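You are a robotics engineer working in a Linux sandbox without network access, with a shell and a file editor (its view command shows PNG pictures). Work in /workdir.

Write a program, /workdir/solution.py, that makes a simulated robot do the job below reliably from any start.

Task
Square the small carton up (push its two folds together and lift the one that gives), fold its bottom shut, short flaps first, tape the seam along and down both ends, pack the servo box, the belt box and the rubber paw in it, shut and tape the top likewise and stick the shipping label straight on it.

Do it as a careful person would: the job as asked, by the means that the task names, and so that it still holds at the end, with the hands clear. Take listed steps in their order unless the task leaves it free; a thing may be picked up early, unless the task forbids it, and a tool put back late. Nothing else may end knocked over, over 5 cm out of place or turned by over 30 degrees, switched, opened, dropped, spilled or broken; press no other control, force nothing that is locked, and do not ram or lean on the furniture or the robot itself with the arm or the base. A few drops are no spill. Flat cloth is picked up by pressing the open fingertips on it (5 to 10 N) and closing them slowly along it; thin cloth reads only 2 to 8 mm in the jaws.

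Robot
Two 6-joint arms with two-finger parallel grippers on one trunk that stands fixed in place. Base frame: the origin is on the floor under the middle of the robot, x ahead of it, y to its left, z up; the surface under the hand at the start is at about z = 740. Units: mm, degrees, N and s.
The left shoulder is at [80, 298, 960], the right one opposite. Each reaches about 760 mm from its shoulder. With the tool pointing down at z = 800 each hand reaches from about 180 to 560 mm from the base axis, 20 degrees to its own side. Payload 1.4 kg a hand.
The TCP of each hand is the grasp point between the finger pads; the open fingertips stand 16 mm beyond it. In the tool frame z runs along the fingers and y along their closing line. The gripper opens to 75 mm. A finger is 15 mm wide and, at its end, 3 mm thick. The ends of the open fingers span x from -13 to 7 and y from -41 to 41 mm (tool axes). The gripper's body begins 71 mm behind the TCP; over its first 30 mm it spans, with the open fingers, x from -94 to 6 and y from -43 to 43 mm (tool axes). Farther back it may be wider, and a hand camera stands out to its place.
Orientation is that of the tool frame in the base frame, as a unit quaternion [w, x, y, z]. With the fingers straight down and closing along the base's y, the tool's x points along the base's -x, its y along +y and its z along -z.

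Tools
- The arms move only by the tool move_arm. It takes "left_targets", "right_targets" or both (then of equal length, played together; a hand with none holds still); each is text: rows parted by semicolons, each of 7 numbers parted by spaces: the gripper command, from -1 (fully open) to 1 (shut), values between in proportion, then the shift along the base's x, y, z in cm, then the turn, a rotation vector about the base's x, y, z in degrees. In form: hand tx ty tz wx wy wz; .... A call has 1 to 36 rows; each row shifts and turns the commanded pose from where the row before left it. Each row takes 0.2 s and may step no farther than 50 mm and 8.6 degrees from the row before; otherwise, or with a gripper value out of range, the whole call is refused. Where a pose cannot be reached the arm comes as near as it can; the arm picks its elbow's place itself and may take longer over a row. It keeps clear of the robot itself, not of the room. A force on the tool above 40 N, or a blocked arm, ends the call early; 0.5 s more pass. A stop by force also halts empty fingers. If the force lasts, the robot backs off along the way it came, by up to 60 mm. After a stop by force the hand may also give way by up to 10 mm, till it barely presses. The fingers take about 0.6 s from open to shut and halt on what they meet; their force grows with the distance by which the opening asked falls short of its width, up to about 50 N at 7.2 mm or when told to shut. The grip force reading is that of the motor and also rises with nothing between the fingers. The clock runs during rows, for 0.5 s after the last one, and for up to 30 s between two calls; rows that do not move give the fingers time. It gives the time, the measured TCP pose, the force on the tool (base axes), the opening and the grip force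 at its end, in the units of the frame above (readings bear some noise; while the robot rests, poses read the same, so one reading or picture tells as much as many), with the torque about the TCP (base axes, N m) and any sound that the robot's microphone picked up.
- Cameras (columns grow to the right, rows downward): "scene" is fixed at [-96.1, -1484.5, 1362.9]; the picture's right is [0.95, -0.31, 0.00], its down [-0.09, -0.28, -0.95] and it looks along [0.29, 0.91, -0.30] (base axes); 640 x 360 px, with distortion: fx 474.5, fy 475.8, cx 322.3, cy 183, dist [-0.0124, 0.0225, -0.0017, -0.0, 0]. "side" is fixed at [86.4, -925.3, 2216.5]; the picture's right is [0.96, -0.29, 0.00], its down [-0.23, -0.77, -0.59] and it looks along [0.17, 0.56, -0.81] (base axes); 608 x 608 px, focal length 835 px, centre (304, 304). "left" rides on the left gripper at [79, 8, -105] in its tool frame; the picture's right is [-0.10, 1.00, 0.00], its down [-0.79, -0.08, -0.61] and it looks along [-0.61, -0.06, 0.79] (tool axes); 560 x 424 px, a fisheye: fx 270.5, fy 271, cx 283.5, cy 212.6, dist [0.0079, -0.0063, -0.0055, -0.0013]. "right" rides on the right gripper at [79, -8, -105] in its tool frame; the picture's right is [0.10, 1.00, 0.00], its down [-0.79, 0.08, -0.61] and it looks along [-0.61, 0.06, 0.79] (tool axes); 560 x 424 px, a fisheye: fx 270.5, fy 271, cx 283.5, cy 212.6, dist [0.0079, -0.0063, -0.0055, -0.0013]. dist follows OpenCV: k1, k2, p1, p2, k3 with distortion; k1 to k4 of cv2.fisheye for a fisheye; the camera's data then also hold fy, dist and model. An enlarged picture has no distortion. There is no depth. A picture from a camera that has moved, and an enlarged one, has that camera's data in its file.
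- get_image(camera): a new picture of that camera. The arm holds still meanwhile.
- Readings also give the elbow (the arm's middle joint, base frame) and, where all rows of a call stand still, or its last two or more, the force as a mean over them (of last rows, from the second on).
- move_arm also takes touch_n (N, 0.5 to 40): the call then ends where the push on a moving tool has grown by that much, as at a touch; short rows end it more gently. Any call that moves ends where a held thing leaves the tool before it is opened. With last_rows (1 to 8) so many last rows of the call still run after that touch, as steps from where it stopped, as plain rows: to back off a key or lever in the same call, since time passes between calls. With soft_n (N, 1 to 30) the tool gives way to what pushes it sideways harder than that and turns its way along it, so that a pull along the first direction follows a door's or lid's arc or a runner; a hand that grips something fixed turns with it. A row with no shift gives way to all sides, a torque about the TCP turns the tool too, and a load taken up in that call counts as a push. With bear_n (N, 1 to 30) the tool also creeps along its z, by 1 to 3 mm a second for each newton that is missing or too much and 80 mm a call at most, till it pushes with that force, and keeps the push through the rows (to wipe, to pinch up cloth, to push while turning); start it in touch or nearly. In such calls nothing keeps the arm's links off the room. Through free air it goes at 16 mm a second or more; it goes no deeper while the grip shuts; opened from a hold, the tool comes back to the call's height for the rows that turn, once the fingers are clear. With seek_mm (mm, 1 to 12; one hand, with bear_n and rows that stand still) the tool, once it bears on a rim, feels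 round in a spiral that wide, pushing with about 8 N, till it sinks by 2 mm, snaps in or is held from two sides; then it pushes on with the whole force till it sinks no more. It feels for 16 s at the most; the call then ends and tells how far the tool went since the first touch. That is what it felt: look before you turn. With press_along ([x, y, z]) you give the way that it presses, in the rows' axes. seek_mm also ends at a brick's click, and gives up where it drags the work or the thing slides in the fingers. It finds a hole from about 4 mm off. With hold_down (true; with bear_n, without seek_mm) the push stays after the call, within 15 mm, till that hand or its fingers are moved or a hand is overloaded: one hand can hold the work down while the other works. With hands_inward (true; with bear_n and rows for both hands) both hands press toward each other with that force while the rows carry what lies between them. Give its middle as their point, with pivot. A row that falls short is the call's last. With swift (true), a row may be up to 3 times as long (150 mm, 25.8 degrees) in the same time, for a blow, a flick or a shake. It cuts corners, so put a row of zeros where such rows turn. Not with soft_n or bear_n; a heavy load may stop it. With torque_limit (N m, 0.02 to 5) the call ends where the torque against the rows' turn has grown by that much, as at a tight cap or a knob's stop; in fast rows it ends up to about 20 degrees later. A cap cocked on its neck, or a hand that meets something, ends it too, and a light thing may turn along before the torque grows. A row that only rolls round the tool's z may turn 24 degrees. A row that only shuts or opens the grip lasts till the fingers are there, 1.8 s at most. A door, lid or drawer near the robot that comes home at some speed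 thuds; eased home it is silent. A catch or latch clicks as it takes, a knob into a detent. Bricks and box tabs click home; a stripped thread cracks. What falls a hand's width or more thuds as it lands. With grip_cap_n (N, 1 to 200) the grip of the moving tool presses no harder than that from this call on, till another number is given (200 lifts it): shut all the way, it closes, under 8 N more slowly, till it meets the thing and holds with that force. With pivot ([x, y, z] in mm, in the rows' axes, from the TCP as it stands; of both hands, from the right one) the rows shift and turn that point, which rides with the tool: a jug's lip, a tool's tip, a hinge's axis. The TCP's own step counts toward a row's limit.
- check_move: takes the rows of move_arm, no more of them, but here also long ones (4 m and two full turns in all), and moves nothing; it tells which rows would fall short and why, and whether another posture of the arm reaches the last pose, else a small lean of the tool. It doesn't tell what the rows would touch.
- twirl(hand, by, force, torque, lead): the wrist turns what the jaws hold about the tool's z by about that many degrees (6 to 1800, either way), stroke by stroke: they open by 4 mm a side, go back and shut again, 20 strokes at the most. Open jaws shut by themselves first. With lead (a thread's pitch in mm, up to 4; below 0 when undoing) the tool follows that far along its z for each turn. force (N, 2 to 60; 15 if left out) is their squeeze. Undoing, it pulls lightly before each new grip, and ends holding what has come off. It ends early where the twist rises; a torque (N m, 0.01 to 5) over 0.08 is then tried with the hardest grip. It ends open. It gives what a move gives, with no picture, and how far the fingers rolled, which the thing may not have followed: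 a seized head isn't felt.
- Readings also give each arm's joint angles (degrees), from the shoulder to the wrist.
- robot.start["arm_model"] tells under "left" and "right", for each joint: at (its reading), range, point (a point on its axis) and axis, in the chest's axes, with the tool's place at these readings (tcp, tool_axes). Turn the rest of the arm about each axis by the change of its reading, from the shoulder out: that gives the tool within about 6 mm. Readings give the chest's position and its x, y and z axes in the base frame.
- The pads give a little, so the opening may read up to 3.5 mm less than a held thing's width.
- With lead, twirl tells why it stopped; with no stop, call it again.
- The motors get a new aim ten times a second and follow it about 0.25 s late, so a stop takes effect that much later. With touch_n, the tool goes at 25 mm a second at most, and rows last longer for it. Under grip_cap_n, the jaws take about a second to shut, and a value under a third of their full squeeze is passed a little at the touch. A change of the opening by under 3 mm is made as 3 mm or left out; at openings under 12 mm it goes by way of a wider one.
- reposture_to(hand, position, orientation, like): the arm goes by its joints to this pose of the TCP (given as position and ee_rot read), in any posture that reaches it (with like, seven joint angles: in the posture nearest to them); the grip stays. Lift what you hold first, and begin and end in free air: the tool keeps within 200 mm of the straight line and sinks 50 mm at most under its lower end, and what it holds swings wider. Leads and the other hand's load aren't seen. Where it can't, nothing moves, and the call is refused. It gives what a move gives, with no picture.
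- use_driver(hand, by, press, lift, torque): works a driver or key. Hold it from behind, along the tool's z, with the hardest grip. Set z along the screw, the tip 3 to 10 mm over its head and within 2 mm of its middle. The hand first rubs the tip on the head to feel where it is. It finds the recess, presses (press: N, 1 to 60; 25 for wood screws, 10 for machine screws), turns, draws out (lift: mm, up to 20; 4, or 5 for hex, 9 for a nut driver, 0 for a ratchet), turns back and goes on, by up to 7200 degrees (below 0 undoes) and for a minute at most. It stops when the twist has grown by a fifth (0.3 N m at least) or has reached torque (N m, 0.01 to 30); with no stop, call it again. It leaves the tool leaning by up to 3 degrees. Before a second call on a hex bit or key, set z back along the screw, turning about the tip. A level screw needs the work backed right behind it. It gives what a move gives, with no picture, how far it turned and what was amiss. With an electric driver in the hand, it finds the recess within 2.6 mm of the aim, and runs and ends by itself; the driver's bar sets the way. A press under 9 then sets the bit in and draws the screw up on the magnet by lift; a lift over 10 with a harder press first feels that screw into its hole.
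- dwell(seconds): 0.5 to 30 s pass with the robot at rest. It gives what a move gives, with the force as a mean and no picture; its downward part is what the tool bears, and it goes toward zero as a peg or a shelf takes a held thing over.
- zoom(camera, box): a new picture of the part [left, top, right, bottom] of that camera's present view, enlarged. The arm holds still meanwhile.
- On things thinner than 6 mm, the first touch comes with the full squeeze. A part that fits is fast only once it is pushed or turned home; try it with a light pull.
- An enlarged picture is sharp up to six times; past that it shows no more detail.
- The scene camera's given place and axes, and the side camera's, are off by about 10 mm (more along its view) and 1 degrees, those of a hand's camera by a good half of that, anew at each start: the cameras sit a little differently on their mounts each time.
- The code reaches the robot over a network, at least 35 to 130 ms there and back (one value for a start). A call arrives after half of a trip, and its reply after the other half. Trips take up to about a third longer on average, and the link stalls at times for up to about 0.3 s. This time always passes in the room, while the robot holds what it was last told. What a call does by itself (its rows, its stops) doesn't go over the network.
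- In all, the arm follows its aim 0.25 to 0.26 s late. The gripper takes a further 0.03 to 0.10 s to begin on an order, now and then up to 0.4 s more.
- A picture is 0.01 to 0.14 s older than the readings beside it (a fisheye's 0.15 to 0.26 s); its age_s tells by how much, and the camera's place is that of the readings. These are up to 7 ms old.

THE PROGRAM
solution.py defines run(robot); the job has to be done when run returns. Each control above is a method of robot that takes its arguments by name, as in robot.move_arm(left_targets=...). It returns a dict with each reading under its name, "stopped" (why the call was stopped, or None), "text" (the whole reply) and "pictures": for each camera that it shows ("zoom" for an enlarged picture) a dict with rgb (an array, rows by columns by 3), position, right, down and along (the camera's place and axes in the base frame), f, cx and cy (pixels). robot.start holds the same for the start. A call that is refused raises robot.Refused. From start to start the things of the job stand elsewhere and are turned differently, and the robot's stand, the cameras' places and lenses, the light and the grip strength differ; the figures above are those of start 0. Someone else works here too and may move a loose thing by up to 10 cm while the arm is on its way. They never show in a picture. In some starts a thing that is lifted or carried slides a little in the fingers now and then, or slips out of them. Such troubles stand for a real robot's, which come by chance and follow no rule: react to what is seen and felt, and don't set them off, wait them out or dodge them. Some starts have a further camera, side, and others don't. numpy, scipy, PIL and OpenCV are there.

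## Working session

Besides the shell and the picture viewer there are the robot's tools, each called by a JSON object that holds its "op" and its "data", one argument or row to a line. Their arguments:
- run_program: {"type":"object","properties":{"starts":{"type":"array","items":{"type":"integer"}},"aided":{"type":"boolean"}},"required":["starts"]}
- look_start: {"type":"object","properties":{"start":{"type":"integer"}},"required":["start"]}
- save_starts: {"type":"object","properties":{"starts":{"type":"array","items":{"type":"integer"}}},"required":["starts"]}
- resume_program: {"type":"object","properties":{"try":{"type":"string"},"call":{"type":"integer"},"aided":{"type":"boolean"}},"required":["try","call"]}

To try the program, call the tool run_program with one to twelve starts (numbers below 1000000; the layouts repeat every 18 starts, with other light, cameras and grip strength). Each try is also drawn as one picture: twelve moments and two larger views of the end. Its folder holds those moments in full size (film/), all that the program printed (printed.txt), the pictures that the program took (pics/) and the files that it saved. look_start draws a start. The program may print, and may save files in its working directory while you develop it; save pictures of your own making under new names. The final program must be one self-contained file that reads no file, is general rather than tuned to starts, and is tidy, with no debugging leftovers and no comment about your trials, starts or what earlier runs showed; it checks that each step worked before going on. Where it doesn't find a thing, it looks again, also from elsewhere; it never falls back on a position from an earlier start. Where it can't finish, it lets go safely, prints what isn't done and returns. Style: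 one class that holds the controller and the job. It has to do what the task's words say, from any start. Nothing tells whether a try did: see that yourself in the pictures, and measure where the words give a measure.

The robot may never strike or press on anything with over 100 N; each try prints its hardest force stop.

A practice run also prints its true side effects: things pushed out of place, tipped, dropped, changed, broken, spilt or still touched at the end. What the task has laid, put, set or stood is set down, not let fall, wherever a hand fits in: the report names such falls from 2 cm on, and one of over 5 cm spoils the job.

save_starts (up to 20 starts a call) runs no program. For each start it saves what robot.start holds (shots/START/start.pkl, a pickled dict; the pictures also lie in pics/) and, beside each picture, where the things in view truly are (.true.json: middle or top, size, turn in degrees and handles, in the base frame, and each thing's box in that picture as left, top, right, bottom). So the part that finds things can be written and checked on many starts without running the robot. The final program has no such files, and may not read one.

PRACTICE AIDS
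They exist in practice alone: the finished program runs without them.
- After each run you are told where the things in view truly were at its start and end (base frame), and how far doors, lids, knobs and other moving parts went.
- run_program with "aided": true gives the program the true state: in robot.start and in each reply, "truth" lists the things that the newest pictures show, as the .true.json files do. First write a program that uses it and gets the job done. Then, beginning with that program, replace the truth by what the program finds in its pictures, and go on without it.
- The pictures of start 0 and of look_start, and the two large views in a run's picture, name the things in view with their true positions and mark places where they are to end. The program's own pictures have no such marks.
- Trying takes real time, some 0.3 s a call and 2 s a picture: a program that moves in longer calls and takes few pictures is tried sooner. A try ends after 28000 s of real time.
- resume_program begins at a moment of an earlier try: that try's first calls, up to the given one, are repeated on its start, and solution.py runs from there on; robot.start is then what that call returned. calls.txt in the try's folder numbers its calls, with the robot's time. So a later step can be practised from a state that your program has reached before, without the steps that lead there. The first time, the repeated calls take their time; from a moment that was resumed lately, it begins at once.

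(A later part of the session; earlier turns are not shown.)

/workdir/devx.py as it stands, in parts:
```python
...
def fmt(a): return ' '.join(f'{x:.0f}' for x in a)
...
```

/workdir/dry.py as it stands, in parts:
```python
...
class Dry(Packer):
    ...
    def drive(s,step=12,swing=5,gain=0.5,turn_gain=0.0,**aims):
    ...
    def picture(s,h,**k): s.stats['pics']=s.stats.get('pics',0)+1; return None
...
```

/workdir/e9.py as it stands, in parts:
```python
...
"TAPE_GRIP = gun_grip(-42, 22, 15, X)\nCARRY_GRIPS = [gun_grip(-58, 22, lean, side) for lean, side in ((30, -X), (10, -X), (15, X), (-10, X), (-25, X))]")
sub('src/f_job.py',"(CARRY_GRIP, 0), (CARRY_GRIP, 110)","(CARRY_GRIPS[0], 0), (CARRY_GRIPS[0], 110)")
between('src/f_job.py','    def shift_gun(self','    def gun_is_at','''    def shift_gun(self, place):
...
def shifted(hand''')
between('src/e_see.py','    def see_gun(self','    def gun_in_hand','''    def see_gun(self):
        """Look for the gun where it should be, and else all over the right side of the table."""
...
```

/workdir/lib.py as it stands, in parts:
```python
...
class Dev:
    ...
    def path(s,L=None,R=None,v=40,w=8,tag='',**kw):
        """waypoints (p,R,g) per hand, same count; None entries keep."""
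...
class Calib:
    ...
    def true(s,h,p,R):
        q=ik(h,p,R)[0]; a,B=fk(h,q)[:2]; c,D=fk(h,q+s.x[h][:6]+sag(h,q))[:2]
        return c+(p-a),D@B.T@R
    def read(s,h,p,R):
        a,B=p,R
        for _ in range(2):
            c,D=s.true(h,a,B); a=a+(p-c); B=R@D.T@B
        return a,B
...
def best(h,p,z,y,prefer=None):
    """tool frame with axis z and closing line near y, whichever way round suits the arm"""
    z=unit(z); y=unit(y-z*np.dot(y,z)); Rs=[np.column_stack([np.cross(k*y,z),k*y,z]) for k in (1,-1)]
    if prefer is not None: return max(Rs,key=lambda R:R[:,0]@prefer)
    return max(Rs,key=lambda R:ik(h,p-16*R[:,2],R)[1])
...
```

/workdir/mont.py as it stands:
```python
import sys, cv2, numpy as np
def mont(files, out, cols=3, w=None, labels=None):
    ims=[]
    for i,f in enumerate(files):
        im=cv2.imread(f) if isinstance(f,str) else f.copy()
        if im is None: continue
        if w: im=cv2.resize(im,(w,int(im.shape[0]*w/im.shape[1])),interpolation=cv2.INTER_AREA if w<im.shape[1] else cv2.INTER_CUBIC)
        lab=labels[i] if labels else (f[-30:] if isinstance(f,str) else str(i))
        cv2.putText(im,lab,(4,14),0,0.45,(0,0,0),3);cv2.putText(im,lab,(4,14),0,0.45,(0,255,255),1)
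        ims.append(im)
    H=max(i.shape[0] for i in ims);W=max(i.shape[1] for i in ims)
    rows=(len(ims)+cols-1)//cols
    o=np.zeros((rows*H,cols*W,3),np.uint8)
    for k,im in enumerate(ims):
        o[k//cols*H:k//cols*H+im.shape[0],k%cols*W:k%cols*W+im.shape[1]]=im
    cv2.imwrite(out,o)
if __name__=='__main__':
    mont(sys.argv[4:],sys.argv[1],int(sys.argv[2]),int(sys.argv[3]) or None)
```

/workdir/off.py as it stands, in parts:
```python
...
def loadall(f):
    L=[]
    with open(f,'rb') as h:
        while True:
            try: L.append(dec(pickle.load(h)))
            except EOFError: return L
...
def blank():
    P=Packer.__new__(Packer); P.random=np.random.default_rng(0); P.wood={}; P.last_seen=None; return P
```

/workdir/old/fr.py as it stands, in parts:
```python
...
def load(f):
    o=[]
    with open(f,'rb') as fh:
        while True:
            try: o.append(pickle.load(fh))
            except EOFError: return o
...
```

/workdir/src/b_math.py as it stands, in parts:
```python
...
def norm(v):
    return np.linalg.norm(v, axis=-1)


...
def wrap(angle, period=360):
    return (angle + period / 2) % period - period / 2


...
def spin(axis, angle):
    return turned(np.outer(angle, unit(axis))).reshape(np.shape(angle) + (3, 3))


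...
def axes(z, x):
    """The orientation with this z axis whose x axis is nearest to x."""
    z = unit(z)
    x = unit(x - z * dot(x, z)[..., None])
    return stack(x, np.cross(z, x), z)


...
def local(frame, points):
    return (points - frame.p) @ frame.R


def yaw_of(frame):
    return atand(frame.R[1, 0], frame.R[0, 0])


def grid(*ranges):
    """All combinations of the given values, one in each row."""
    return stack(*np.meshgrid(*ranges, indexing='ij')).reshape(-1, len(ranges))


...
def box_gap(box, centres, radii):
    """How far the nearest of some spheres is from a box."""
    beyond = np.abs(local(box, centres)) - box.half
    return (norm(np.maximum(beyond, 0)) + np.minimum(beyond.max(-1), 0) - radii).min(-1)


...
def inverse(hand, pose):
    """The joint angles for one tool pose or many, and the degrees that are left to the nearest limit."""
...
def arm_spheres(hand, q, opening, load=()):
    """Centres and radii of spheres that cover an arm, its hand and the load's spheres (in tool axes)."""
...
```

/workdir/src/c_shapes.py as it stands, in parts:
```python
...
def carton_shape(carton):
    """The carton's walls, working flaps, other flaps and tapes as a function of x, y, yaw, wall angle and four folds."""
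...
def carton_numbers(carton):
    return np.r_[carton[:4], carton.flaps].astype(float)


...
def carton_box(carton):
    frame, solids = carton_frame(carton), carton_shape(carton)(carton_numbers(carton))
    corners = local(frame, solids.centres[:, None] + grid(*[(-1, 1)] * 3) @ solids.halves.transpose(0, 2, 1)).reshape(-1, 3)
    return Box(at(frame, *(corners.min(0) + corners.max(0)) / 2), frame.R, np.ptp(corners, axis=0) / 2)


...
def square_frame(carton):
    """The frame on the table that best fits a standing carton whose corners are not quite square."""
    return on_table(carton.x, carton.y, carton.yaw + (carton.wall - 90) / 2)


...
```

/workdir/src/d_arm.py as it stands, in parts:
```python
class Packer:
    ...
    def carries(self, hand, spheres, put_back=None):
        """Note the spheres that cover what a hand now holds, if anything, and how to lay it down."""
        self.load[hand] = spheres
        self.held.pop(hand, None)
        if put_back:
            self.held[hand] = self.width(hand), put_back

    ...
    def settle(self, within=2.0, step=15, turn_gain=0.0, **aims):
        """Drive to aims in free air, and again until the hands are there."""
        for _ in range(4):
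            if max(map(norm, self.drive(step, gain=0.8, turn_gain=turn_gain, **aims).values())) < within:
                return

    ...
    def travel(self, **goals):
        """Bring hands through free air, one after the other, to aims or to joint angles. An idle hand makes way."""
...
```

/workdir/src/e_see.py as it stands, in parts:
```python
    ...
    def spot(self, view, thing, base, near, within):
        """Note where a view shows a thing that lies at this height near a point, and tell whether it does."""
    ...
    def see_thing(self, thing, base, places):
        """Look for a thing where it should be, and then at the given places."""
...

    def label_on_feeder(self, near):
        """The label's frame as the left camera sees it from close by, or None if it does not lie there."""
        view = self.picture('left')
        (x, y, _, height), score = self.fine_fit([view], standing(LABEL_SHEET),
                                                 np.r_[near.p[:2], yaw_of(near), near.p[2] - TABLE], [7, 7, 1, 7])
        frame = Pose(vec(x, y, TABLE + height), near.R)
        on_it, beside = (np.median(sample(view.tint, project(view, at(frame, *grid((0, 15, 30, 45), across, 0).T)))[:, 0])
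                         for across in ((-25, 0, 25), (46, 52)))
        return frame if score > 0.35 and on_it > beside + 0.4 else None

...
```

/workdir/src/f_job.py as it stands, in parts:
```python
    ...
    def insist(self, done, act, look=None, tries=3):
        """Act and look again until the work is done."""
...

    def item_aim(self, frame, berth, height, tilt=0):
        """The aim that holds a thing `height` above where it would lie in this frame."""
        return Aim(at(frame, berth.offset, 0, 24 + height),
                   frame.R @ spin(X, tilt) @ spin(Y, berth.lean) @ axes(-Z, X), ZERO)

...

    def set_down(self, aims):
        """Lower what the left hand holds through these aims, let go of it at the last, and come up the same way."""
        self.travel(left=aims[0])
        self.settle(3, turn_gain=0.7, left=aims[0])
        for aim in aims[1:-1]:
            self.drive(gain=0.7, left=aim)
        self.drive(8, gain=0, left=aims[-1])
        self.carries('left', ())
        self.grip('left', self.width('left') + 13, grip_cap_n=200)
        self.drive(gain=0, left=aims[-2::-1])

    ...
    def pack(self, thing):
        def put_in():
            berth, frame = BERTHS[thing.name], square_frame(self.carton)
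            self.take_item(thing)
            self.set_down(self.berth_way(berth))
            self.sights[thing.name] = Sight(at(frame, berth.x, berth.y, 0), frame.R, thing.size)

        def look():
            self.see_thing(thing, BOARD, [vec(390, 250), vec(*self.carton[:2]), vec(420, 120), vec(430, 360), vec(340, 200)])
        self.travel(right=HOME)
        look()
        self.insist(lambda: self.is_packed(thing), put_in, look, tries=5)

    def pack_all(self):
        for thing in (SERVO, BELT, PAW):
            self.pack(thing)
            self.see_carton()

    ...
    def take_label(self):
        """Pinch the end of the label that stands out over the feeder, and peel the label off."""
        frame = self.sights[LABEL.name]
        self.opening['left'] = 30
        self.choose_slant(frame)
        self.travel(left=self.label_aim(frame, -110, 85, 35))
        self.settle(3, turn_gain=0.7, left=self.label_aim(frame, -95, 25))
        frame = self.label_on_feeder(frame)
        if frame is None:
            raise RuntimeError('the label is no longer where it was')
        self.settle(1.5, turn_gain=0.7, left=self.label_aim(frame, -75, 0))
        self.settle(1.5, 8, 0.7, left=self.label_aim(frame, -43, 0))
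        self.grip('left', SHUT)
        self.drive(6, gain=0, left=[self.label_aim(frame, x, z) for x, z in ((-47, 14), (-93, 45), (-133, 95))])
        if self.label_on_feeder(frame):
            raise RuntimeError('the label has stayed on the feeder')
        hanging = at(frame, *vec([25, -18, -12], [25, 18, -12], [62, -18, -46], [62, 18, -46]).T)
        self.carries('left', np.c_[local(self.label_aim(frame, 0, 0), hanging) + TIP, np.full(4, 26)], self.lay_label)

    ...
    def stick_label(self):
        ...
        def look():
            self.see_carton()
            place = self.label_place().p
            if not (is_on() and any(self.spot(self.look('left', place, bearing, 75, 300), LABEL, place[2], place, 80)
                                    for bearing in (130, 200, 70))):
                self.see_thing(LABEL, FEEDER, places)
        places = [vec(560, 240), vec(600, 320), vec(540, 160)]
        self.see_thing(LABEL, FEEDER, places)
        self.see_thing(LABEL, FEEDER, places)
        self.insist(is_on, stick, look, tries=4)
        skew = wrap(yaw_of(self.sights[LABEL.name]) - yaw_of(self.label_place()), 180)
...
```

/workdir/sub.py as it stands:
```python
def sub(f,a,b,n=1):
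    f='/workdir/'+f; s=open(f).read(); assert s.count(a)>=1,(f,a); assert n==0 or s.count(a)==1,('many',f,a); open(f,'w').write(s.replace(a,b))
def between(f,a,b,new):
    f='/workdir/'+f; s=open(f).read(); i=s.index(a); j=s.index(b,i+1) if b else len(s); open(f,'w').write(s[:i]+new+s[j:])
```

```bash
cd /workdir && cat t30.py; echo ------; cat t31.py; echo -----; cat off.py; echo ----; cat s.py; cat dry.py
```

```text
exec(open('off.py').read())
docks={}
for d in sorted(glob.glob('runs/0[67]*')):
    if os.path.exists(d+'/state_1.pk'):
        st=loadall(d+'/state_1.pk')[0]
        if st.get('dock') is not None: docks[int(d.split('start')[1])%18]=st['dock']
B=blank()
for L in range(18):
    T={}
    for f in glob.glob(f'shots/{L}/pics/*.true.json'):
        j=json.load(open(f)); 
        for t in (j if isinstance(j,list) else j.get('things',j)): T[t['name']]=t
    lab=T['shipping label']; F=Pose(vec(*lab['centre']),spin(Z,lab['yaw']+90)); feeder=Box(at(F,13,0,-38),F.R,vec(73,60,38))
    dock=docks.get(L,vec(385,-50)); cb=carton_box(Carton(*dock,PACK_YAW,88,np.zeros(4),False,True)); out=[]
    for thing in (SERVO,BELT,PAW):
        t=T[thing.name]; res=[]
        for lean in (BERTHS[thing.name].lean, -BERTHS[thing.name].lean*1.3):
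            b=BERTHS[thing.name]._replace(lean=lean); best=[]
            for yaw in (range(0,360,20) if thing is PAW else (t['yaw'],t['yaw']+180)):
                fr=Pose(vec(*t['centre'][:2],BOARD),spin(Z,yaw)); A=[B.item_aim(fr,b,h) for h in (0,50,110)]
                q,m=zip(*[inverse('left',Pose(a.p,a.R)) for a in A]); S=arm_spheres('left',np.array(q),thing.size[1]+26)
                best.append((min(m),box_gap(feeder,*S).min(),box_gap(cb,*S).min()))
            res.append(fmt(max(best,key=lambda b:min(b[0]*3,b[1],b[2]))))
        out.append(' / '.join(res))
    print(L,fmt(dock),'*' if L in docks else ' ','|',' | '.join(f'{o:24s}' for o in out))
------
exec(open('off.py').read())
B=blank()
# placement: clearance to the carton's solids and joint margin, by lean, x and dock
def solids_gap(c,S):
    s=carton_shape(c)(carton_numbers(c)); g=[]
    for p,h in list(zip(s.centres,s.halves))[:8]:
        n=norm(h.T); g.append(box_gap(Box(p,h/n,n),*S).min())
    return min(g)
for y,tilt,w in ((-28,0,57),(33,15,53)):
  print('lane',y)
  for lean in (-22,-15,-8,0,8,15,20,26):
    row=[]
    for dock in ((385,-50),(375,-85),(375,-115),(400,-115),(430,-80)):
        B.carton=Carton(*dock,PACK_YAW,88,np.zeros(4),False,True); best=None
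        for x in range(-60,50,3):
            A=B.berth_way(Berth(x,y,0,lean,tilt)); q,m=zip(*[inverse('left',Pose(a.p,a.R)) for a in A]); g=solids_gap(B.carton,arm_spheres('left',np.array(q),w))
            if best is None or g>best[0]: best=(g,[x],min(m))
            elif g>best[0]-0.5: best[1].append(x)
        row.append(f'gap {best[0]:3.0f} x {best[1][0]:3d}..{best[1][-1]:3d} m {best[2]:3.0f}')
    print(f'{lean:3d}',' | '.join(row))
-----
"""offline helpers: exec(open('off.py').read())"""
import glob,pickle,json,time,sys,os
SRC=''.join(open(f).read() for f in sorted(glob.glob('/workdir/src/*.py'))); OPT={'dry':1}
exec(compile(SRC,'src','exec')); exec(open('/workdir/dev.py').read()); exec(open('/workdir/devx.py').read())
from mont import mont
def loadall(f):
    L=[]
    with open(f,'rb') as h:
        while True:
            try: L.append(dec(pickle.load(h)))
            except EOFError: return L
def rundir(r): return sorted(glob.glob(f'/workdir/runs/{r}*'))[-1]
def load_views(r,rgb=True):
    d=rundir(r); out=[]; cal={}
    if os.path.exists(d+'/survey.pk'): cal={n:(p,R) for n,p,R in loadall(d+'/survey.pk')[0]['poses']}
    for o in loadall(d+'/views.pk'):
        v=SimpleNamespace(**o['view']); v.n=o['n']; v.edges={}; v.tag=o['tag']; v.guess=o['carton']; v.truth={t['name'].replace('small carton ',''):t for t in o['truth']}; v.run=os.path.basename(d)
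        v.file=d+'/pics/'+PICS(d)[len(out)]
        if rgb: v.rgb=cv2.imread(v.file)[:,:,::-1].copy(); v.clear=cv2.imdecode(v.clear,0); v.tint=tint_of(v.rgb)
        if v.n in cal: v.p,v.R=cal[v.n]
        out.append(v)
    return out
_P={}
def PICS(d):
    if d not in _P: _P[d]=sorted((f for f in os.listdir(d+'/pics') if f.endswith(('left.png','right.png')) and not f.startswith('000')),key=lambda f:int(f.split('_')[0]))
    return _P[d]
def truths(views):
    T={}
    for v in views: T.update(v.truth)
    return T
def masked(v):
    im=v.rgb[:,:,::-1].copy(); cv2.drawContours(im,cv2.findContours(v.clear,cv2.RETR_LIST,cv2.CHAIN_APPROX_SIMPLE)[0],-1,(255,0,255),1); return im
def draw(v,solids,im=None,c=(0,255,0),k=2):
    if im is None: im=cv2.resize(v.rgb[:,:,::-1],None,fx=k,fy=k,interpolation=cv2.INTER_CUBIC)
    parts,places,_=outline(solids); P=spots(solids,parts,places); P=P[unhidden(solids,P,v.p)]
    for u in project(v,P): cv2.circle(im,tuple(np.round((u+0.5)*k-0.5).astype(int).tolist()),1,c,-1)
    return im
def crop(v,im,solids,k=2,m=40):
    u=project(v,solids.centres)*k; c=(u.min(0)+u.max(0))/2; w=np.ptp(u,axis=0).max()/2+m*k
    return cv2.getRectSubPix(im,(int(2*w),int(2*w)),(float(c[0]),float(c[1])))
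def blank():
    P=Packer.__new__(Packer); P.random=np.random.default_rng(0); P.wood={}; P.last_seen=None; return P
----
"""s.py RUN : one summary per start"""
exec(open('/workdir/off.py').read())
for d in sorted(glob.glob(f'/workdir/runs/{sys.argv[1]}*')):
    N=open(d+'/notes.txt').read().split('\n') if os.path.exists(d+'/notes.txt') else []
    print('==',os.path.basename(d),[l for l in N if l.startswith('end call')], 'tapes',[l.split()[-1][0] for l in N if 'tape seen' in l])
    for l in N:
        if 'TROUBLE' in l: print('   ',l[:190])
    P=open(d+'/printed.txt').read().strip().split('\n'); print('   ',P[-1][:130])
    if os.path.exists(d+'/calls.pk'):
        L=[(c['n'],c['tag'][:10],re.findall(r'the (\w)\w+ (\w+) leant on [^,]*, up to (\d+)',c['reply'].get('text',''))) for c in loadall(d+'/calls.pk')]; L=[f"{n}:{t}:{''.join(m[0][0]+m[0][1][:2]+m[0][2])}" for n,t,m in L if m]
        if L: print('    leant',*L[:8],len(L))
"""dry.py [bench x y] : the whole job on a mock robot with perfect tracking; prints the least gaps per step"""
exec(open('/workdir/off.py').read())
class Mock:
    class Refused(Exception): pass
    def __init__(s): s.start=pickle.load(open('/workdir/shots/0/start.pkl','rb')); s.n=0; s.rows=0
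    def move_arm(s,**k):
        s.n+=1; s.rows+=2.5+len(next(v for a,v in k.items() if a.endswith('targets')).split(';')); return {'stopped':None,'text':'','heard':'rip snap'}
    def dwell(s,seconds): s.rows+=seconds*5; return {}
class Dry(Packer):
    def __init__(s,base=None):
        s.virtual=None; super().__init__(Mock()); s.virtual=dict(s.order); s.stats={}; s.expect=OPEN; s.expect_hand=None; s.trace=[]
    def read_pose(s,h): return super().read_pose(h) if s.virtual is None else s.virtual[h]
    def width(s,h): return s.opening[h] or (s.expect if len(s.load[h]) or s.expect_hand==h else 0)
    def grip(s,h,o,**k):
        s.opening[h]=o; f=sys._getframe(1).f_code.co_name
        s.expect={'take_gun':22,'carry':2.6,'take_item':41,'take_label':0.4}.get(f,o); s.expect_hand=h; return s.expect
    def check(s):
        S={h:s.spheres(h,inverse(h,s.virtual[h])[0]) for h in HANDS}
        L=s.load; s.load={h:() for h in HANDS}; S0={h:s.spheres(h,inverse(h,s.virtual[h])[0]) for h in HANDS}; s.load=L; S1=S
        g={'arms':(cdist(S['left'][0],S['right'][0])-S['left'][1][:,None]-S['right'][1]).min()}
        S=S1
        for h in HANDS:
            g[h[0]+'beam']=box_gap(TRUNK[0],*S[h]); g[h[0]+'leaf']=box_gap(s.leaflet,*S[h]); g[h[0]+'lim']=inverse(h,s.order[h])[1]
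        for k,v in g.items(): s.stats[k]=min(s.stats.get(k,999),v)
    def play(s,paths,*a,**k):
        super().play(paths,*a,**k)
        if sys._getframe(1).f_code.co_name=='follow': s.virtual.update({h:p[-1] for h,p in paths.items()})
    def drive(s,step=12,swing=5,gain=0.5,turn_gain=0.0,**aims):
        aims={h:a if isinstance(a,list) else [a] for h,a in aims.items()}
        for row in zip(*aims.values()):
            s.play({h:[s.command(h,a)] for h,a in zip(aims,row)},step,swing); s.robot.n-=1; s.robot.rows-=2.5
            mine={}
            for h,a in zip(aims,row):
                c=s.order[h]; ideal=s.as_read(h,loaded(h,Pose(a.p-a.R@a.tip,a.R),a.p,a.force,a.moment)) if inverse(h,Pose(a.p-a.R@a.tip,a.R))[1]>-3 else s.as_read(h,Pose(a.p-a.R@a.tip,a.R))
                lean=rotvec(c.R@ideal.R.T); R=turned(lean)@a.R; mine[h[0]+'lean']=-norm(lean)
                s.virtual[h]=s.as_read(h,Pose(a.p-R@a.tip,R)); s.busy[h]=a.force.any() or len(s.load[h])>0
            old=s.stats; s.stats=mine; s.check(); s.trace.append((sys._getframe(1).f_code.co_name,{h:(a.p.round(),inverse(h,s.order[h])[0].round()) for h,a in zip(aims,row)},s.stats)); s.stats={k:min(old.get(k,999),mine.get(k,999)) for k in {*old,*mine}}
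        s.robot.n+=1; s.robot.rows+=2.5
        return {h:ZERO for h in aims}
    def picture(s,h,**k): s.stats['pics']=s.stats.get('pics',0)+1; return None
    def fit_carton(s,*a,**k): return 1
    def fit_gun(s,*a,**k): return True
    def gun_in_hand(s,h): return h
    def insist(s,done,act,look=None,tries=3):
        for _ in range(tries):
            if done(): return
            act(); (look or s.see_carton)()
        assert done()
exec(open('/workdir/dryx.py').read())
def setup(bench,near=None,leaf=None,gun=(450,-450,0,0)):
    P=Dry(); near=near or bench[0]-170; leaf=leaf or near+385; cells=stack(MAP_X[:,None],MAP_Y,TABLE)
    P.edge_room=np.minimum(cells[...,0]-near,cells[...,1]+650).astype(np.float32); P.free_room=np.minimum(leaf-cells[...,0],bench[1]+190-cells[...,1]).astype(np.float32)
    R=axes(mix(-X,Z,36),Y); P.leaflet=Box(vec(leaf,bench[1],TABLE)+R@vec(0,np.sign(R[2,1])*130,-50),R,vec(280,230,50)); P.bench=vec(*bench); P.dock=P.bench+(-45,22); P.gun=vec(*gun); P.floor=TABLE+90
    P.carton=FLAT._replace(x=near+200,y=bench[1]-60,yaw=-110); P.opening={h:SHUT for h in HANDS}; P.travel(left=HOME,right=HOME); prepare(P); return P
def flag(st): return ' '.join(f'{k} {v:.0f}' for k,v in st.items() if v<{'arms':5,'beam':12,'leaf':20,'lean':-1.5,'lim':-1,'start':8}.get(k if k=='arms' else k[1:],-99))
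def go(P,verbose=True,show=()):
    bad=[]
    for i,(name,step) in enumerate(P.steps()):
        if i==0: continue
        P.stats={}; P.trace=[]; n,r=P.robot.n,P.robot.rows
        try: step()
        except RuntimeError as e:
            tb=[f.name for f in traceback.extract_tb(e.__traceback__)][-4:]; bad.append(f'{i} FAIL {e} {tb}'); break
        w=flag(P.stats)
        if w: bad.append(f'{i}:{w}')
        if verbose: print(i,name,P.robot.n-n,'calls',round((P.robot.rows-r)/5),'s',P.stats.get('pics',0),'pics',w)
        if i in show:
            for k,(f,a,st) in enumerate(P.trace):
                if flag(st): print('  ',i,k,f,*[f"{h[0]} {p.astype(int)} q{q.astype(int)}" for h,(p,q) in a.items() if h[0] in [w[0] for w in flag(st).split()] or 'arms' in flag(st)],flag(st))
        if show and i>=max(show): break
    print(P.bench,' | '.join(bad))
if __name__=='__main__':
    if len(sys.argv)>1 and sys.argv[1]=='all':
        for b in eval(sys.argv[2]):
            if len(b)>2: TAPE_YAW=b[2]; print(b[2],end=' ')
            go(setup(b[:2]),False)
    else: go(setup(tuple(map(float,sys.argv[1:3])) or (415,-70)),len(sys.argv)<4,list(map(int,sys.argv[3:])))
```

```bash
cd /workdir && python3 t30.py 2>&1 | cut -c1-220 | head -70
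```

```text
0 385 -50 * | 6 47 77 / 44 32 78       | 30 112 69 / 29 131 143   | 37 104 177 / 33 111 205 
1 375 -70 * | 23 25 -6 / 34 48 -7      | 33 96 84 / 30 97 76      | 53 40 92 / 24 17 113    
2 375 -85 * | -7 -22 58 / 49 4 62      | 16 54 -11 / 47 86 27     | 38 93 112 / 25 80 133   
3 385 -50 * | -60 26 101 / 45 6 115    | 5 18 23 / 45 64 20       | 49 96 100 / 30 83 119   
4 385 -50 * | 30 25 97 / 32 25 100     | 35 109 112 / 26 109 88   | 52 53 204 / 24 54 226   
5 385 -50 * | 34 106 170 / 25 92 111   | 31 3 80 / 28 10 125      | 37 70 68 / 23 81 98     
6 385 -50 * | 28 46 63 / 19 56 49      | 30 122 150 / 40 126 133  | 46 67 146 / 32 72 172   
7 385 -50 * | 33 120 98 / 29 129 92    | 24 38 85 / 22 43 126     | 44 122 63 / 32 114 83   
8 385 -50 * | 29 62 71 / 28 56 58      | 25 117 169 / 38 129 126  | 47 55 231 / 22 56 255   
9 385 -50 * | 11 72 148 / 45 134 153   | 7 35 228 / 44 87 230     | 48 46 153 / 13 40 70    
10 385 -50 * | 12 -12 51 / 48 35 53     | 20 37 -20 / 46 88 9      | 31 115 93 / 32 117 126  
11 385 -70 * | 7 25 -0 / 39 25 6        | 12 108 65 / 40 107 75    | 50 54 108 / 27 42 127   
12 385 -50 * | 31 103 114 / 30 112 101  | 21 22 105 / 17 28 144    | 43 100 81 / 28 97 90    
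13 385 -50 * | 32 4 32 / 31 32 31       | 33 79 117 / 32 83 95     | 48 44 125 / 34 39 152   
14 385 -50 * | 31 73 112 / 36 68 119    | 24 -14 61 / 28 -12 88    | 32 54 20 / 35 47 42     
15 385 -50 * | 34 93 137 / 31 76 143    | 29 -10 71 / 26 -0 107    | 42 75 41 / 34 58 66     
16 385 -50 * | 21 38 180 / 23 101 184   | 21 19 256 / 38 70 260    | 47 17 172 / 11 6 92     
17 395 -50 * | 24 18 154 / 21 14 161    | 28 105 198 / 38 99 152   | 45 62 264 / 31 75 285   
```

```bash
cd /workdir && cat > t32.py <<'EOF'
exec(open('off.py').read())
docks={}
for d in sorted(glob.glob('runs/0[67]*')):
    if os.path.exists(d+'/state_1.pk'):
        st=loadall(d+'/state_1.pk')[0]
        if st.get('dock') is not None: docks[int(d.split('start')[1])%18]=st['dock']
B=blank()
def solids_gap(c,S):
    s=carton_shape(c)(carton_numbers(c)); g=[]
    for p,h in list(zip(s.centres,s.halves))[:8]:
        n=norm(h.T); g.append(box_gap(Box(p,h/n,n),*S).min())
    return min(g)
OFF={'servo box':(-16,-8,0),'belt box':(-28,-14,0,14,28),'rubber paw':(0,)}
for L in range(18):
    T={}
    for f in glob.glob(f'shots/{L}/pics/*.true.json'):
        j=json.load(open(f)); 
        for t in (j if isinstance(j,list) else j.get('things',j)): T[t['name']]=t
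    lab=T['shipping label']; F=Pose(vec(*lab['centre']),spin(Z,lab['yaw']+90)); feeder=Box(at(F,13,0,-38),F.R,vec(73,60,38))
    dock=docks.get(L,vec(385,-50)); C=Carton(*dock,PACK_YAW,88,np.zeros(4),False,True); cb=carton_box(C); out=[]
    for thing in (SERVO,BELT,PAW):
        t=T[thing.name]; best=[]
        for d in range(-25,26,5):
          for off in OFF[thing.name]:
            b=BERTHS[thing.name]; b=b._replace(lean=b.lean+d,offset=off)
            for yaw in (range(0,360,20) if thing is PAW else (t['yaw'],t['yaw']+180)):
                fr=Pose(vec(*t['centre'][:2],BOARD),spin(Z,yaw)); A=[B.item_aim(fr,b,h) for h in (0,50,110)]
                q,m=zip(*[inverse('left',Pose(a.p,a.R)) for a in A]); S=arm_spheres('left',np.array(q),thing.size[1]+26)
                r=(min(m),box_gap(feeder,*S).min(),box_gap(cb,*S).min(),S[0][0][:,2].__sub__(S[1]).min()-BOARD)
                best.append((min(2*r[0],r[1],r[2],25)-abs(d)/3-abs(off)/10,d,off,*r))
        out.append(fmt(max(best)[1:]))
    near=min(norm(vec(*T[a.name]['centre'][:2])-T[b.name]['centre'][:2]) for a,b in ((SERVO,BELT),(SERVO,PAW),(BELT,PAW)))
    print(L,fmt(dock),'|',' | '.join(f'{o:24s}' for o in out),round(near))
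EOF
python3 t32.py 2>&1 | cut -c1-200
```

```text
0 385 -50 | -10 -16 13 59 114 8      | 0 0 29 103 49 7          | 0 0 42 86 181 7          96
1 375 -70 | -20 0 31 24 33 9         | 0 0 36 91 92 7           | 0 0 53 31 95 7           95
2 375 -85 | 25 0 35 -3 61 7          | 20 28 41 83 24 7         | 0 0 43 76 113 7          96
3 385 -50 | 25 0 28 -3 120 7         | 5 14 12 23 23 7          | 0 0 50 78 91 7           95
4 385 -50 | 0 0 30 25 97 8           | 0 0 35 109 90 7          | 0 0 52 53 204 7          95
5 385 -50 | 0 0 34 77 95 8           | -5 -28 28 24 138 8       | 0 0 43 66 71 7           95
6 385 -50 | 0 0 28 46 63 8           | 0 0 28 119 160 7         | 0 0 52 48 152 7          95
7 385 -50 | 0 0 33 120 98 8          | 0 0 23 39 67 7           | 0 0 50 133 57 7          96
8 385 -50 | 0 0 29 62 71 8           | 0 0 24 113 186 7         | 0 0 47 55 231 7          96
9 385 -50 | 5 0 17 79 149 7          | 5 14 13 40 228 7         | 0 0 48 46 153 7          95
10 385 -50 | 25 0 41 21 52 7          | 25 28 44 91 12 7         | 0 0 31 115 93 7          95
11 385 -70 | -10 -16 12 26 37 8       | 0 0 16 107 78 7          | 0 0 51 43 107 7          95
12 385 -50 | 0 0 31 103 114 8         | 0 0 17 28 128 7          | 0 0 53 108 69 7          95
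13 385 -50 | 15 -8 30 13 15 7         | 0 0 36 86 51 7           | 0 0 52 34 134 7          96
14 385 -50 | 0 0 31 73 112 8          | 0 0 26 -13 75 7          | 5 0 45 56 26 8           96
15 385 -50 | 0 0 34 93 137 8          | 0 -28 26 17 114 7        | 0 0 49 93 37 7           96
16 385 -50 | 0 0 21 38 180 8          | 0 28 22 26 257 7         | 10 0 37 27 173 8         95
17 395 -50 | 0 -16 28 25 87 8         | 0 0 27 111 215 7         | 0 0 50 48 265 7          96
```

```bash
cd /workdir && sed -e 's/^OFF=.*/OFF={"servo box":(0,),"belt box":(19,),"rubber paw":(0,)}/' -e 's/          for off in OFF\[thing.name\]:/          for off,tl in grid(OFF[thing.name],(-12,-6,0,6,12)):/' -e 's/B.item_aim(fr,b,h) for/B.item_aim(fr,b,h,tl) for/' -e 's/-abs(off)\/10,d,off,/-abs(tl)\/3,d,tl,/' t32.py > t33.py && python3 t33.py 2>&1 | cut -c1-200
```

```text
0 385 -50 | -20 0 13 52 122 9        | 0 0 30 112 69 7          | 0 0 42 86 181 7          96
1 375 -70 | -5 12 25 33 24 0         | 0 0 33 96 84 7           | 0 0 53 31 95 7           95
2 375 -85 | 25 -12 38 7 52 -0        | 25 6 45 76 26 3          | 0 0 43 76 113 7          96
3 385 -50 | 25 -12 27 5 112 -0       | 5 0 13 26 21 7           | 0 0 50 78 91 7           95
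4 385 -50 | 0 0 30 25 97 8           | 0 0 35 109 112 7         | 0 0 52 53 204 7          95
5 385 -50 | 0 0 34 77 95 8           | 0 12 34 14 82 0          | 0 0 43 66 71 7           95
6 385 -50 | 0 0 28 46 63 8           | 0 0 30 122 150 7         | 0 0 52 48 152 7          95
7 385 -50 | 0 0 33 120 98 8          | 0 0 24 38 85 7           | 0 0 50 133 57 7          96
8 385 -50 | 0 0 29 62 71 8           | 0 0 25 117 169 7         | 0 0 47 55 231 7          96
9 385 -50 | 5 0 17 79 149 7          | 5 0 14 44 228 7          | 0 0 48 46 153 7          95
10 385 -50 | 25 6 44 26 57 3          | 25 12 41 79 19 -0        | 0 0 31 115 93 7          95
11 385 -70 | -20 0 12 26 45 9         | 0 0 12 108 65 7          | 0 0 51 43 107 7          95
12 385 -50 | 0 0 31 103 114 8         | 0 6 29 28 105 4          | 0 0 53 108 69 7          95
13 385 -50 | 15 12 29 28 31 -0        | 0 0 33 79 117 7          | 0 0 52 34 134 7          96
14 385 -50 | 0 0 31 73 112 8          | 0 -12 38 -7 45 0         | 5 0 45 56 26 8           96
15 385 -50 | 0 0 34 93 137 8          | 0 12 29 3 61 0           | 0 0 49 93 37 7           96
16 385 -50 | 0 0 21 38 180 8          | 5 0 26 28 257 7          | 10 0 37 27 173 8         95
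17 395 -50 | 0 6 33 23 153 4          | 0 0 28 105 198 7         | 0 0 50 48 265 7          96
```

```bash
cd /workdir && cat t15.py; grep -n "label\|TROUBLE" runs/072_start31/notes.txt | head -20; python3 - <<'EOF'
exec(open('/workdir/off.py').read())
for d in sorted(glob.glob('runs/072*')):
    C=loadall(d+'/calls.pk'); L=[(c['n'],c['name'][:3],c['reply'].get('left_width'),c['reply'].get('left_finger_force')) for c in C if c['tag'].startswith('stick')]
    print(d[-2:],' '.join(f'{n}{"P" if m=="get" else ""}:{w}' for n,m,w,f in L if w is not None and w<3)[:330])
EOF
```

```text
exec(open('off.py').read())
ims=[]
for a in sys.argv[1:]:
    r,*ns=a.split(':'); V={v.n:v for v in load_views(r)}
    for n in ns: ims.append(masked(V[int(n)]))
while len(ims)%3: ims.append(0*ims[0])
cv2.imwrite('v/a.png',np.vstack([np.hstack(ims[i:i+3]) for i in range(0,len(ims),3)]))
91:== 18 stick the label on call 749 t 1547.6 cpu 156
92:751   spot label True 562 185 815 22.0 (114, 76, 0) ([559.0, 215.0, 815.0], -64.0, 0)
93:753   spot label True 560 183 815 22.0 (114, 76, 0) ([559.0, 215.0, 815.0], -64.0, 0)
95:783   TROUBLE the label has stayed on the feeder ['stick', 'take_label']
97:791   spot label False False ([408.0, 150.0, 748.0], 3.0, 2)
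98:793   spot label False False ([408.0, 150.0, 748.0], 3.0, 2)
99:795   spot label False False ([408.0, 150.0, 748.0], 3.0, 2)
100:797   spot label False False ([408.0, 150.0, 748.0], 3.0, 2)
101:799   spot label False False ([408.0, 150.0, 748.0], 3.0, 2)
106:  File "solution.py", line 1914, in stick_label
117:RuntimeError: the label is not to be seen
120:800   TROUBLE the label is not to be seen ['stick_label', 'look', 'see_thing']
18 
20 
22 
23 754:0.0 756:0.0 770:0.0 771:0.0 783:0.1 784:0.1 786:0.1 787:0.1 788:0.1 789:0.1 790:0.1 791:0.1 792:0.1 793:0.1 794:0.1 795:0.1 796:0.1 797:0.1 798:0.1 799:0.1 800:0.1 805:0.0 806:0.0 807:0.0 808:0.0 809:0.0 810:0.0 811:0.0 812:0.0 813:0.0 816:0.0
25 747:0.0 749:0.0 764:0.0 765:0.0 777:0.1 778:0.1 780:0.1 781:0.1 782:0.1 783:0.1 784:0.1 785:0.1 786:0.1 787:0.1 788:0.1 789:0.1 790:0.1 791:0.1 792:0.1 793:0.1 794:0.1 799:0.0 800:0.0 801:0.0 802:0.0 803:0.0 804:0.0 805:0.0 806:0.0 807:0.0 810:0.0
28 846:0.0 848:0.0 862:0.0 863:0.0 877:0.0 878:0.0 880:0.0 881:0.0 882:0.0 883:0.0 884:0.0 885:0.0 886:0.0 887:0.0 888:0.0 889:0.0 890:0.0 891:0.0 892:0.0 893:0.0 894:0.0 898:0.0 899:0.0 900:0.0 901:0.0 902:0.0 903:0.0 904:0.0 905:0.0 906:0.0 909:0.0
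29 
31 750:0.0 752:0.0 766:0.0 767:0.0 781:0.2 782:0.2 786:0.0 787:0.0 790:0.0 792:0.0 794:0.0 796:0.0 798:0.0
32 753:0.0 755:0.0 769:0.0 770:0.0 783:0.2 784:0.2 786:0.2 787:0.2 788:0.2 789:0.2 790:0.2 791:0.2 792:0.2 793:0.2 794:0.2 795:0.2 796:0.2 797:0.2 798:0.2 803:0.0 804:0.0 805:0.0 806:0.0 807:0.0 808:0.0 809:0.0 810:0.0 811:0.0 814:0.0
33 805:0.0 807:0.0 821:0.0 822:0.0 834:0.2 835:0.2 837:0.2 838:0.2 839:0.2 840:0.2 841:0.2 842:0.2 843:0.2 844:0.2 845:0.2 846:0.2 847:0.2 848:0.2 849:0.2 850:0.2 851:0.2 855:0.0 856:0.0 857:0.0 858:0.0 859:0.0 860:0.0 861:0.0 862:0.0 863:0.0 866:0.0
34 810:0.0 812:0.0 814:0.0 828:0.0 829:0.0 842:0.2 843:0.2 845:0.2 846:0.2 847:0.2 848:0.2 849:0.2 850:0.2 851:0.2 852:0.2 853:0.2 854:0.2 855:0.2 856:0.2 857:0.2 858:0.2 859:0.2 863:0.0 864:0.0 865:0.0 866:0.0 867:0.0 868:0.0 869:0.0 870:0.0 871:0.0 874:0.0
35 794:0.0 796:0.0 798:0.0 812:0.0 813:0.0 828:0.1 829:0.1 831:0.1 832:0.1 833:0.1 834:0.1 835:0.1 836:0.1 837:0.1 838:0.1 839:0.1 840:0.1 841:0.1 842:0.1 843:0.1 848:0.0 849:0.0 850:0.0 851:0.0 852:0.0 853:0.0 854:0.0 855:0.0 856:0.0 859:0.0
```

```bash
cd /workdir && python3 t15.py 072_start31:783 072_start28:879 072_start23:785 072_start32:785 072_start33:836 072_start35:830 && echo ok
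```

```text
ok
```

View /workdir/v/a.png

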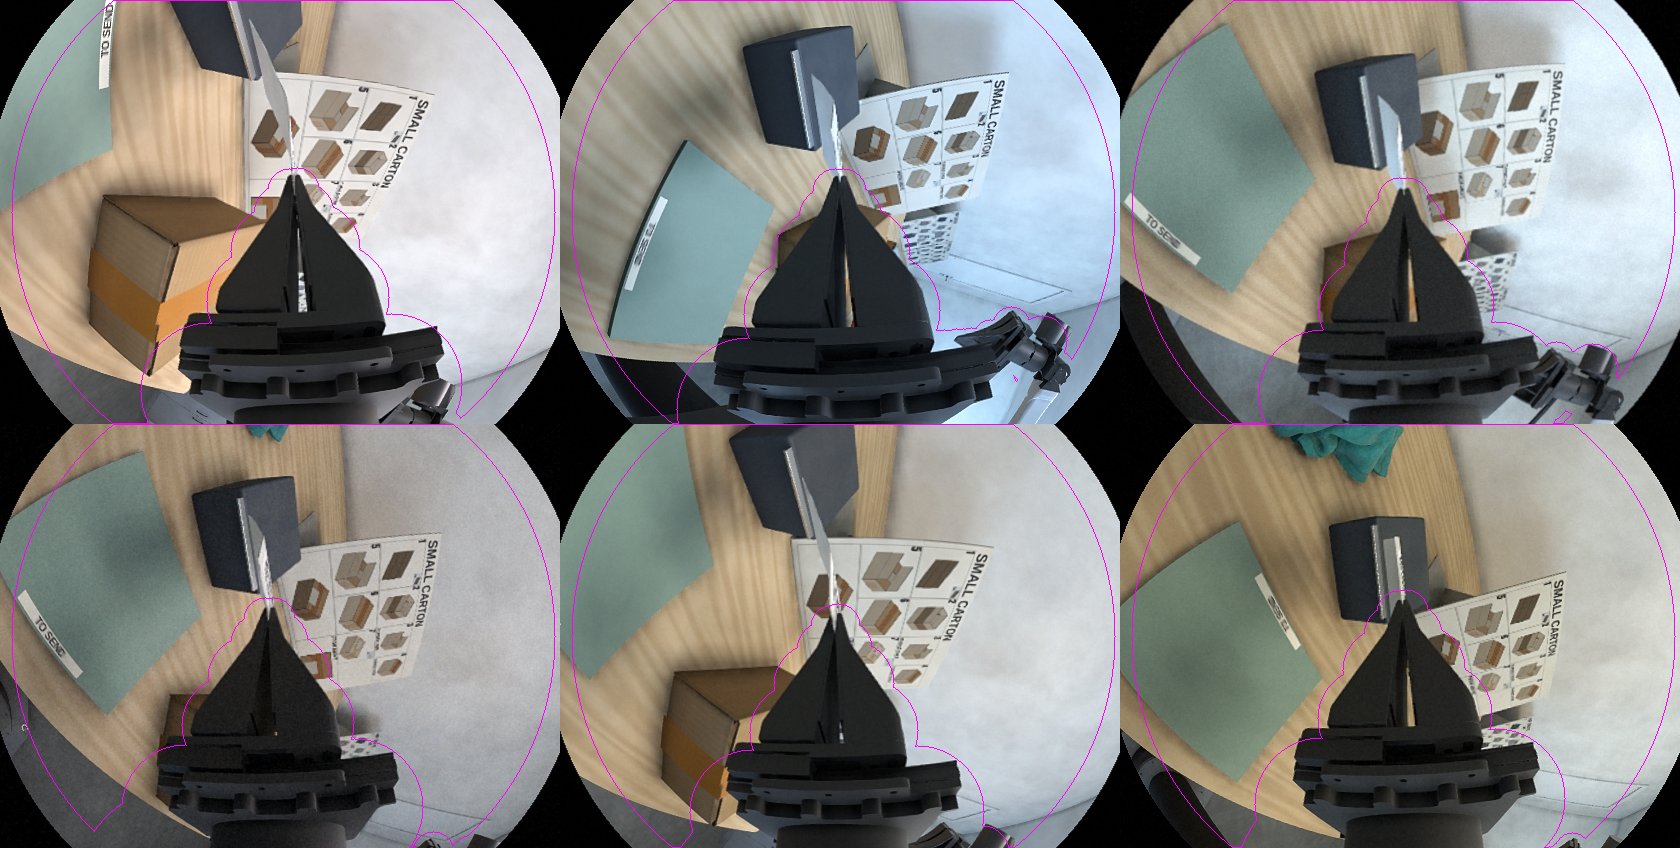

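```bash
cd /workdir && cat > e1.py <<'EOF'
from sub import *
f='src/f_job.py'
between(f,"    def item_aim(self","    def set_down(self",'''    def item_aim(self, frame, grip, height):
        """The aim that holds a thing `height` above where it would lie in this frame."""
        return Aim(at(frame, grip.offset, 0, 24 + height),
                   frame.R @ spin(X, grip.tilt) @ spin(Y, grip.lean) @ axes(-Z, X), ZERO)

    def berth_way(self, berth):
        """Aims that lead from above the carton down between its flaps to a berth."""
        frame = square_frame(self.carton)
        return [self.item_aim(Pose(at(frame, berth.x, share * berth.y, BOARD - TABLE), frame.R),
                              berth._replace(tilt=share * berth.tilt), height)
                for height, share in ((200, 0.3), (128, 0.4), (78, 0.7), (38, 1), (0, 1))]

    def choose_grip(self, thing):
        """From which side and how aslant to take a thing, so that the arm keeps off its limits, the feeder and the carton."""
        sight, berth, label = self.sights[thing.name], BERTHS[thing.name], self.sights[LABEL.name]
        boxes = Box(at(label, 13, 0, -38), label.R, vec(73, 60, 38)), carton_box(self.carton)

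        def merit(choice):
            frame, grip = choice
            q, margins = zip(*[inverse('left', Pose(*self.item_aim(frame, grip, height)[:2])) for height in (0, 50, 110)])
            room = min(box_gap(box, *self.spheres('left', np.array(q))).min() for box in boxes)
            return min(2 * min(margins), room, 25) + min(margins) / 20 - (abs(grip.lean - berth.lean) + abs(grip.tilt)) / 3
        choices = grid(np.arange(0, 360, 30 if thing is PAW else 180), np.arange(-25, 26, 5), (-10, 0, 10))
        return max([(Pose(sight.p, sight.R @ spin(Z, turn)), berth._replace(lean=berth.lean + lean, tilt=tilt))
                    for turn, lean, tilt in choices], key=merit)

    def take_item(self, thing):
        """Grip a thing across its width, after a last look from close by."""
        self.opening['left'] = thing.size[1] + 26
        frame, grip = self.choose_grip(thing)
        self.travel(left=self.item_aim(frame, grip, 110))
        self.settle(4, turn_gain=0.7, left=self.item_aim(frame, grip, 90))
        if not self.spot(self.picture('left'), thing, BOARD, frame.p, 25):
            raise RuntimeError(f'the {thing.name} is no longer where it was')
        sight = self.sights[thing.name]
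        frame = Pose(sight.p, frame.R @ spin(Z, (thing is not PAW) * wrap(yaw_of(sight) - yaw_of(frame), 180)))
        self.settle(turn_gain=0.7, left=self.item_aim(frame, grip, 42))
        self.settle(step=10, left=self.item_aim(frame, grip, 0))
        if np.abs(self.grip('left', SHUT, grip_cap_n=22) + 1.5 - vec(*thing.size[1:])).min() > 6:
            raise RuntimeError(f'the {thing.name} is not in the jaws')
        spheres = local(self.item_aim(frame, grip, 0), at(frame, vec(-1, 0, 1) * (sight.size[0] / 2 - 20), 0, 16))
        self.carries('left', np.c_[spheres, np.full(3, 28)],
                     lambda: self.set_down([self.item_aim(frame, grip, height) for height in (110, 40, 0)]))
        self.drive(12, gain=0, left=[self.item_aim(frame, grip, height) for height in (10, 110)])

''')
sub(f,'''        self.travel(right=HOME)
        look()
        self.insist(lambda: self.is_packed''','''        self.travel(right=HOME)
        look()
        self.insist(lambda: self.is_packed''')
sub(f,'''    def pack_all(self):
        for thing''','''    def pack_all(self):
        self.see_label()
        for thing''')
sub(f,'''        if self.label_on_feeder(frame):
            raise RuntimeError('the label has stayed on the feeder')
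''','')
sub(f,'''                self.see_thing(LABEL, FEEDER, places)
        places = [vec(560, 240), vec(600, 320), vec(540, 160)]
        self.see_thing(LABEL, FEEDER, places)
        self.see_thing(LABEL, FEEDER, places)
''','''                self.see_label()
        self.see_label()
''')
sub('src/e_see.py','''    def label_on_feeder(''','''    def see_label(self):
        self.see_thing(LABEL, FEEDER, [vec(560, 240), vec(600, 320), vec(540, 160)])

    def label_on_feeder(''')
EOF
python3 e1.py && grep -h TROUBLE runs/0[67]*/notes.txt | sed 's/^[0-9]* *//' | cut -c1-150 | sort | uniq -c | sort -rn | head -40; cat dryx.py
```

```text
     25 TROUBLE the tape gun lies out of reach ['shift_gun']
     23 TROUBLE the tape gun is no longer where it was ['shift_gun', 'take_gun']
      7 TROUBLE the servo box is not in the jaws ['put_in', 'take_item']
      5 TROUBLE None []
      4 TROUBLE the tape gun is not to be seen ['work', 'drops', 'see_gun']
      4 TROUBLE the tape gun is not to be seen ['park_gun', 'move_gun', 'see_gun']
      4 TROUBLE the right hand cannot reach [ 611. -619.  872.] ['take_gun', 'travel', 'command']
      4 TROUBLE the label is not in the jaws ['take_label']
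      4 TROUBLE 5 tries did not do it ['once', 'park_gun']
      2 TROUBLE the right camera finds no place to look from ['see_tape', 'see_carton', 'face']
      2 TROUBLE the left hand cannot reach [285. -23. 948.] ['clasp', 'travel', 'command']
      2 TROUBLE a move ended early: the right hand has lost what it held ['travel', 'follow', 'run_rows']
      2 TROUBLE a move ended early: stopped in row 1 (right hand): the force on the tool passed its limit at 40 N (the readings are from after the stop); the 
      2 TROUBLE a move ended early: out of reach ['once', 'run_tape', 'roll']
      2 TROUBLE 6 tries did not do it ['work', 'lay_out']
      2 TROUBLE 5 tries did not do it ['work', 'tape']
      2 TROUBLE 3 tries did not do it ['work', 'stick_label']
      2 TROUBLE 10 tries did not do it ['drops', 'park_gun', 'move_gun']
      1 TROUBLE the tape gun is not to be seen ['once', 'take_gun', 'see_gun']
      1 TROUBLE the tape does not take hold ['once', 'run_tape', 'stick']
      1 TROUBLE the right hand cannot reach [ 474. -356.  813.] ['drops', 'drop', 'command']
      1 TROUBLE the right hand cannot reach [ 452. -350.  814.] ['drops', 'drop', 'command']
      1 TROUBLE the right hand cannot reach [ 288. -625.  814.] ['lay_gun', 'withdraw', 'command']
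      1 TROUBLE the right hand cannot reach [ 268. -630.  780.] ['shift_gun', 'command']
      1 TROUBLE the right camera finds no place to look from ['see_gun', 'look', 'face']
      1 TROUBLE the left hand cannot reach [404. -25. 999.] ['clasp', 'travel', 'command']
      1 TROUBLE the left hand cannot reach [404. -23. 998.] ['clasp', 'travel', 'command']
      1 TROUBLE the left hand cannot reach [402. -32. 963.] ['clasp', 'travel', 'command']
      1 TROUBLE the label is not to be seen ['stick_label', 'look', 'see_thing']
      1 TROUBLE the label has stayed on the feeder ['stick', 'take_label']
      1 TROUBLE the carton is not to be seen ['work', 'turn_to', 'see_carton']
      1 TROUBLE a move ended early: the right hand has lost what it held ['once']
      1 TROUBLE a move ended early: the right hand has lost what it held ['once', 'run_rows']
      1 TROUBLE a move ended early: the right hand has lost what it held ['once', 'bring_gun_back', 'travel']
      1 TROUBLE a move ended early: the right hand has lost what it held ['drops', 'drop', 'run_rows']
      1 TROUBLE a move ended early: the left hand has lost what it held ['put_in', 'take_item', 'run_rows']
      1 TROUBLE a move ended early: stopped in row 4 (left hand): the force on the tool passed its limit at 40 N (the readings are from after the stop); the c
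      1 TROUBLE a move ended early: stopped in row 36 (right hand): the arm was blocked (hand on something outside); the commanded pose is now the measured on
      1 TROUBLE a move ended early: stopped in row 3 (left hand): the arm was blocked; the commanded pose is now the measured one ['once', 'press_shut']
      1 TROUBLE a move ended early: stopped in row 2 (left hand): the arm was blocked (hand on something outside); the commanded pose is now the measured one 
def prepare(P):
    b=P.bench
    P.world={'servo box':(400,b[1]+290,30),'belt box':(320,b[1]+250,25),'rubber paw':(330,b[1]+340,0),'label':(560,b[1]+300,-5)}
    if os.environ.get('W'): P.world.update(eval(os.environ['W']))
def _spot(s,view,thing,base,near,within):
    if thing.name not in s.sights: x,y,a=s.world[thing.name]; s.sights[thing.name]=Sight(vec(x,y,base),spin(Z,a),thing.size)
    return True
Dry.spot=_spot
def tape_shown(view,carton,runs): return np.ones(len(runs))*(view=='close' or len(runs)>2)
_look=Dry.look
def _lk(s,*a): _look(s,*a); return 'close'
Dry.look=_lk
_tr=Dry.travel
def _travel(s,**g):
    for h in g:
        if s.carton and hasattr(s,'stats'): s.stats[h[0]+'start']=min(s.stats.get(h[0]+'start',99),s.room(h,s.joints(h))[-1]+25)
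    return _tr(s,**g)
Dry.travel=_travel

def _lof(s,near): return near if s.opening['left'] else None
Dry.label_on_feeder=_lof
```

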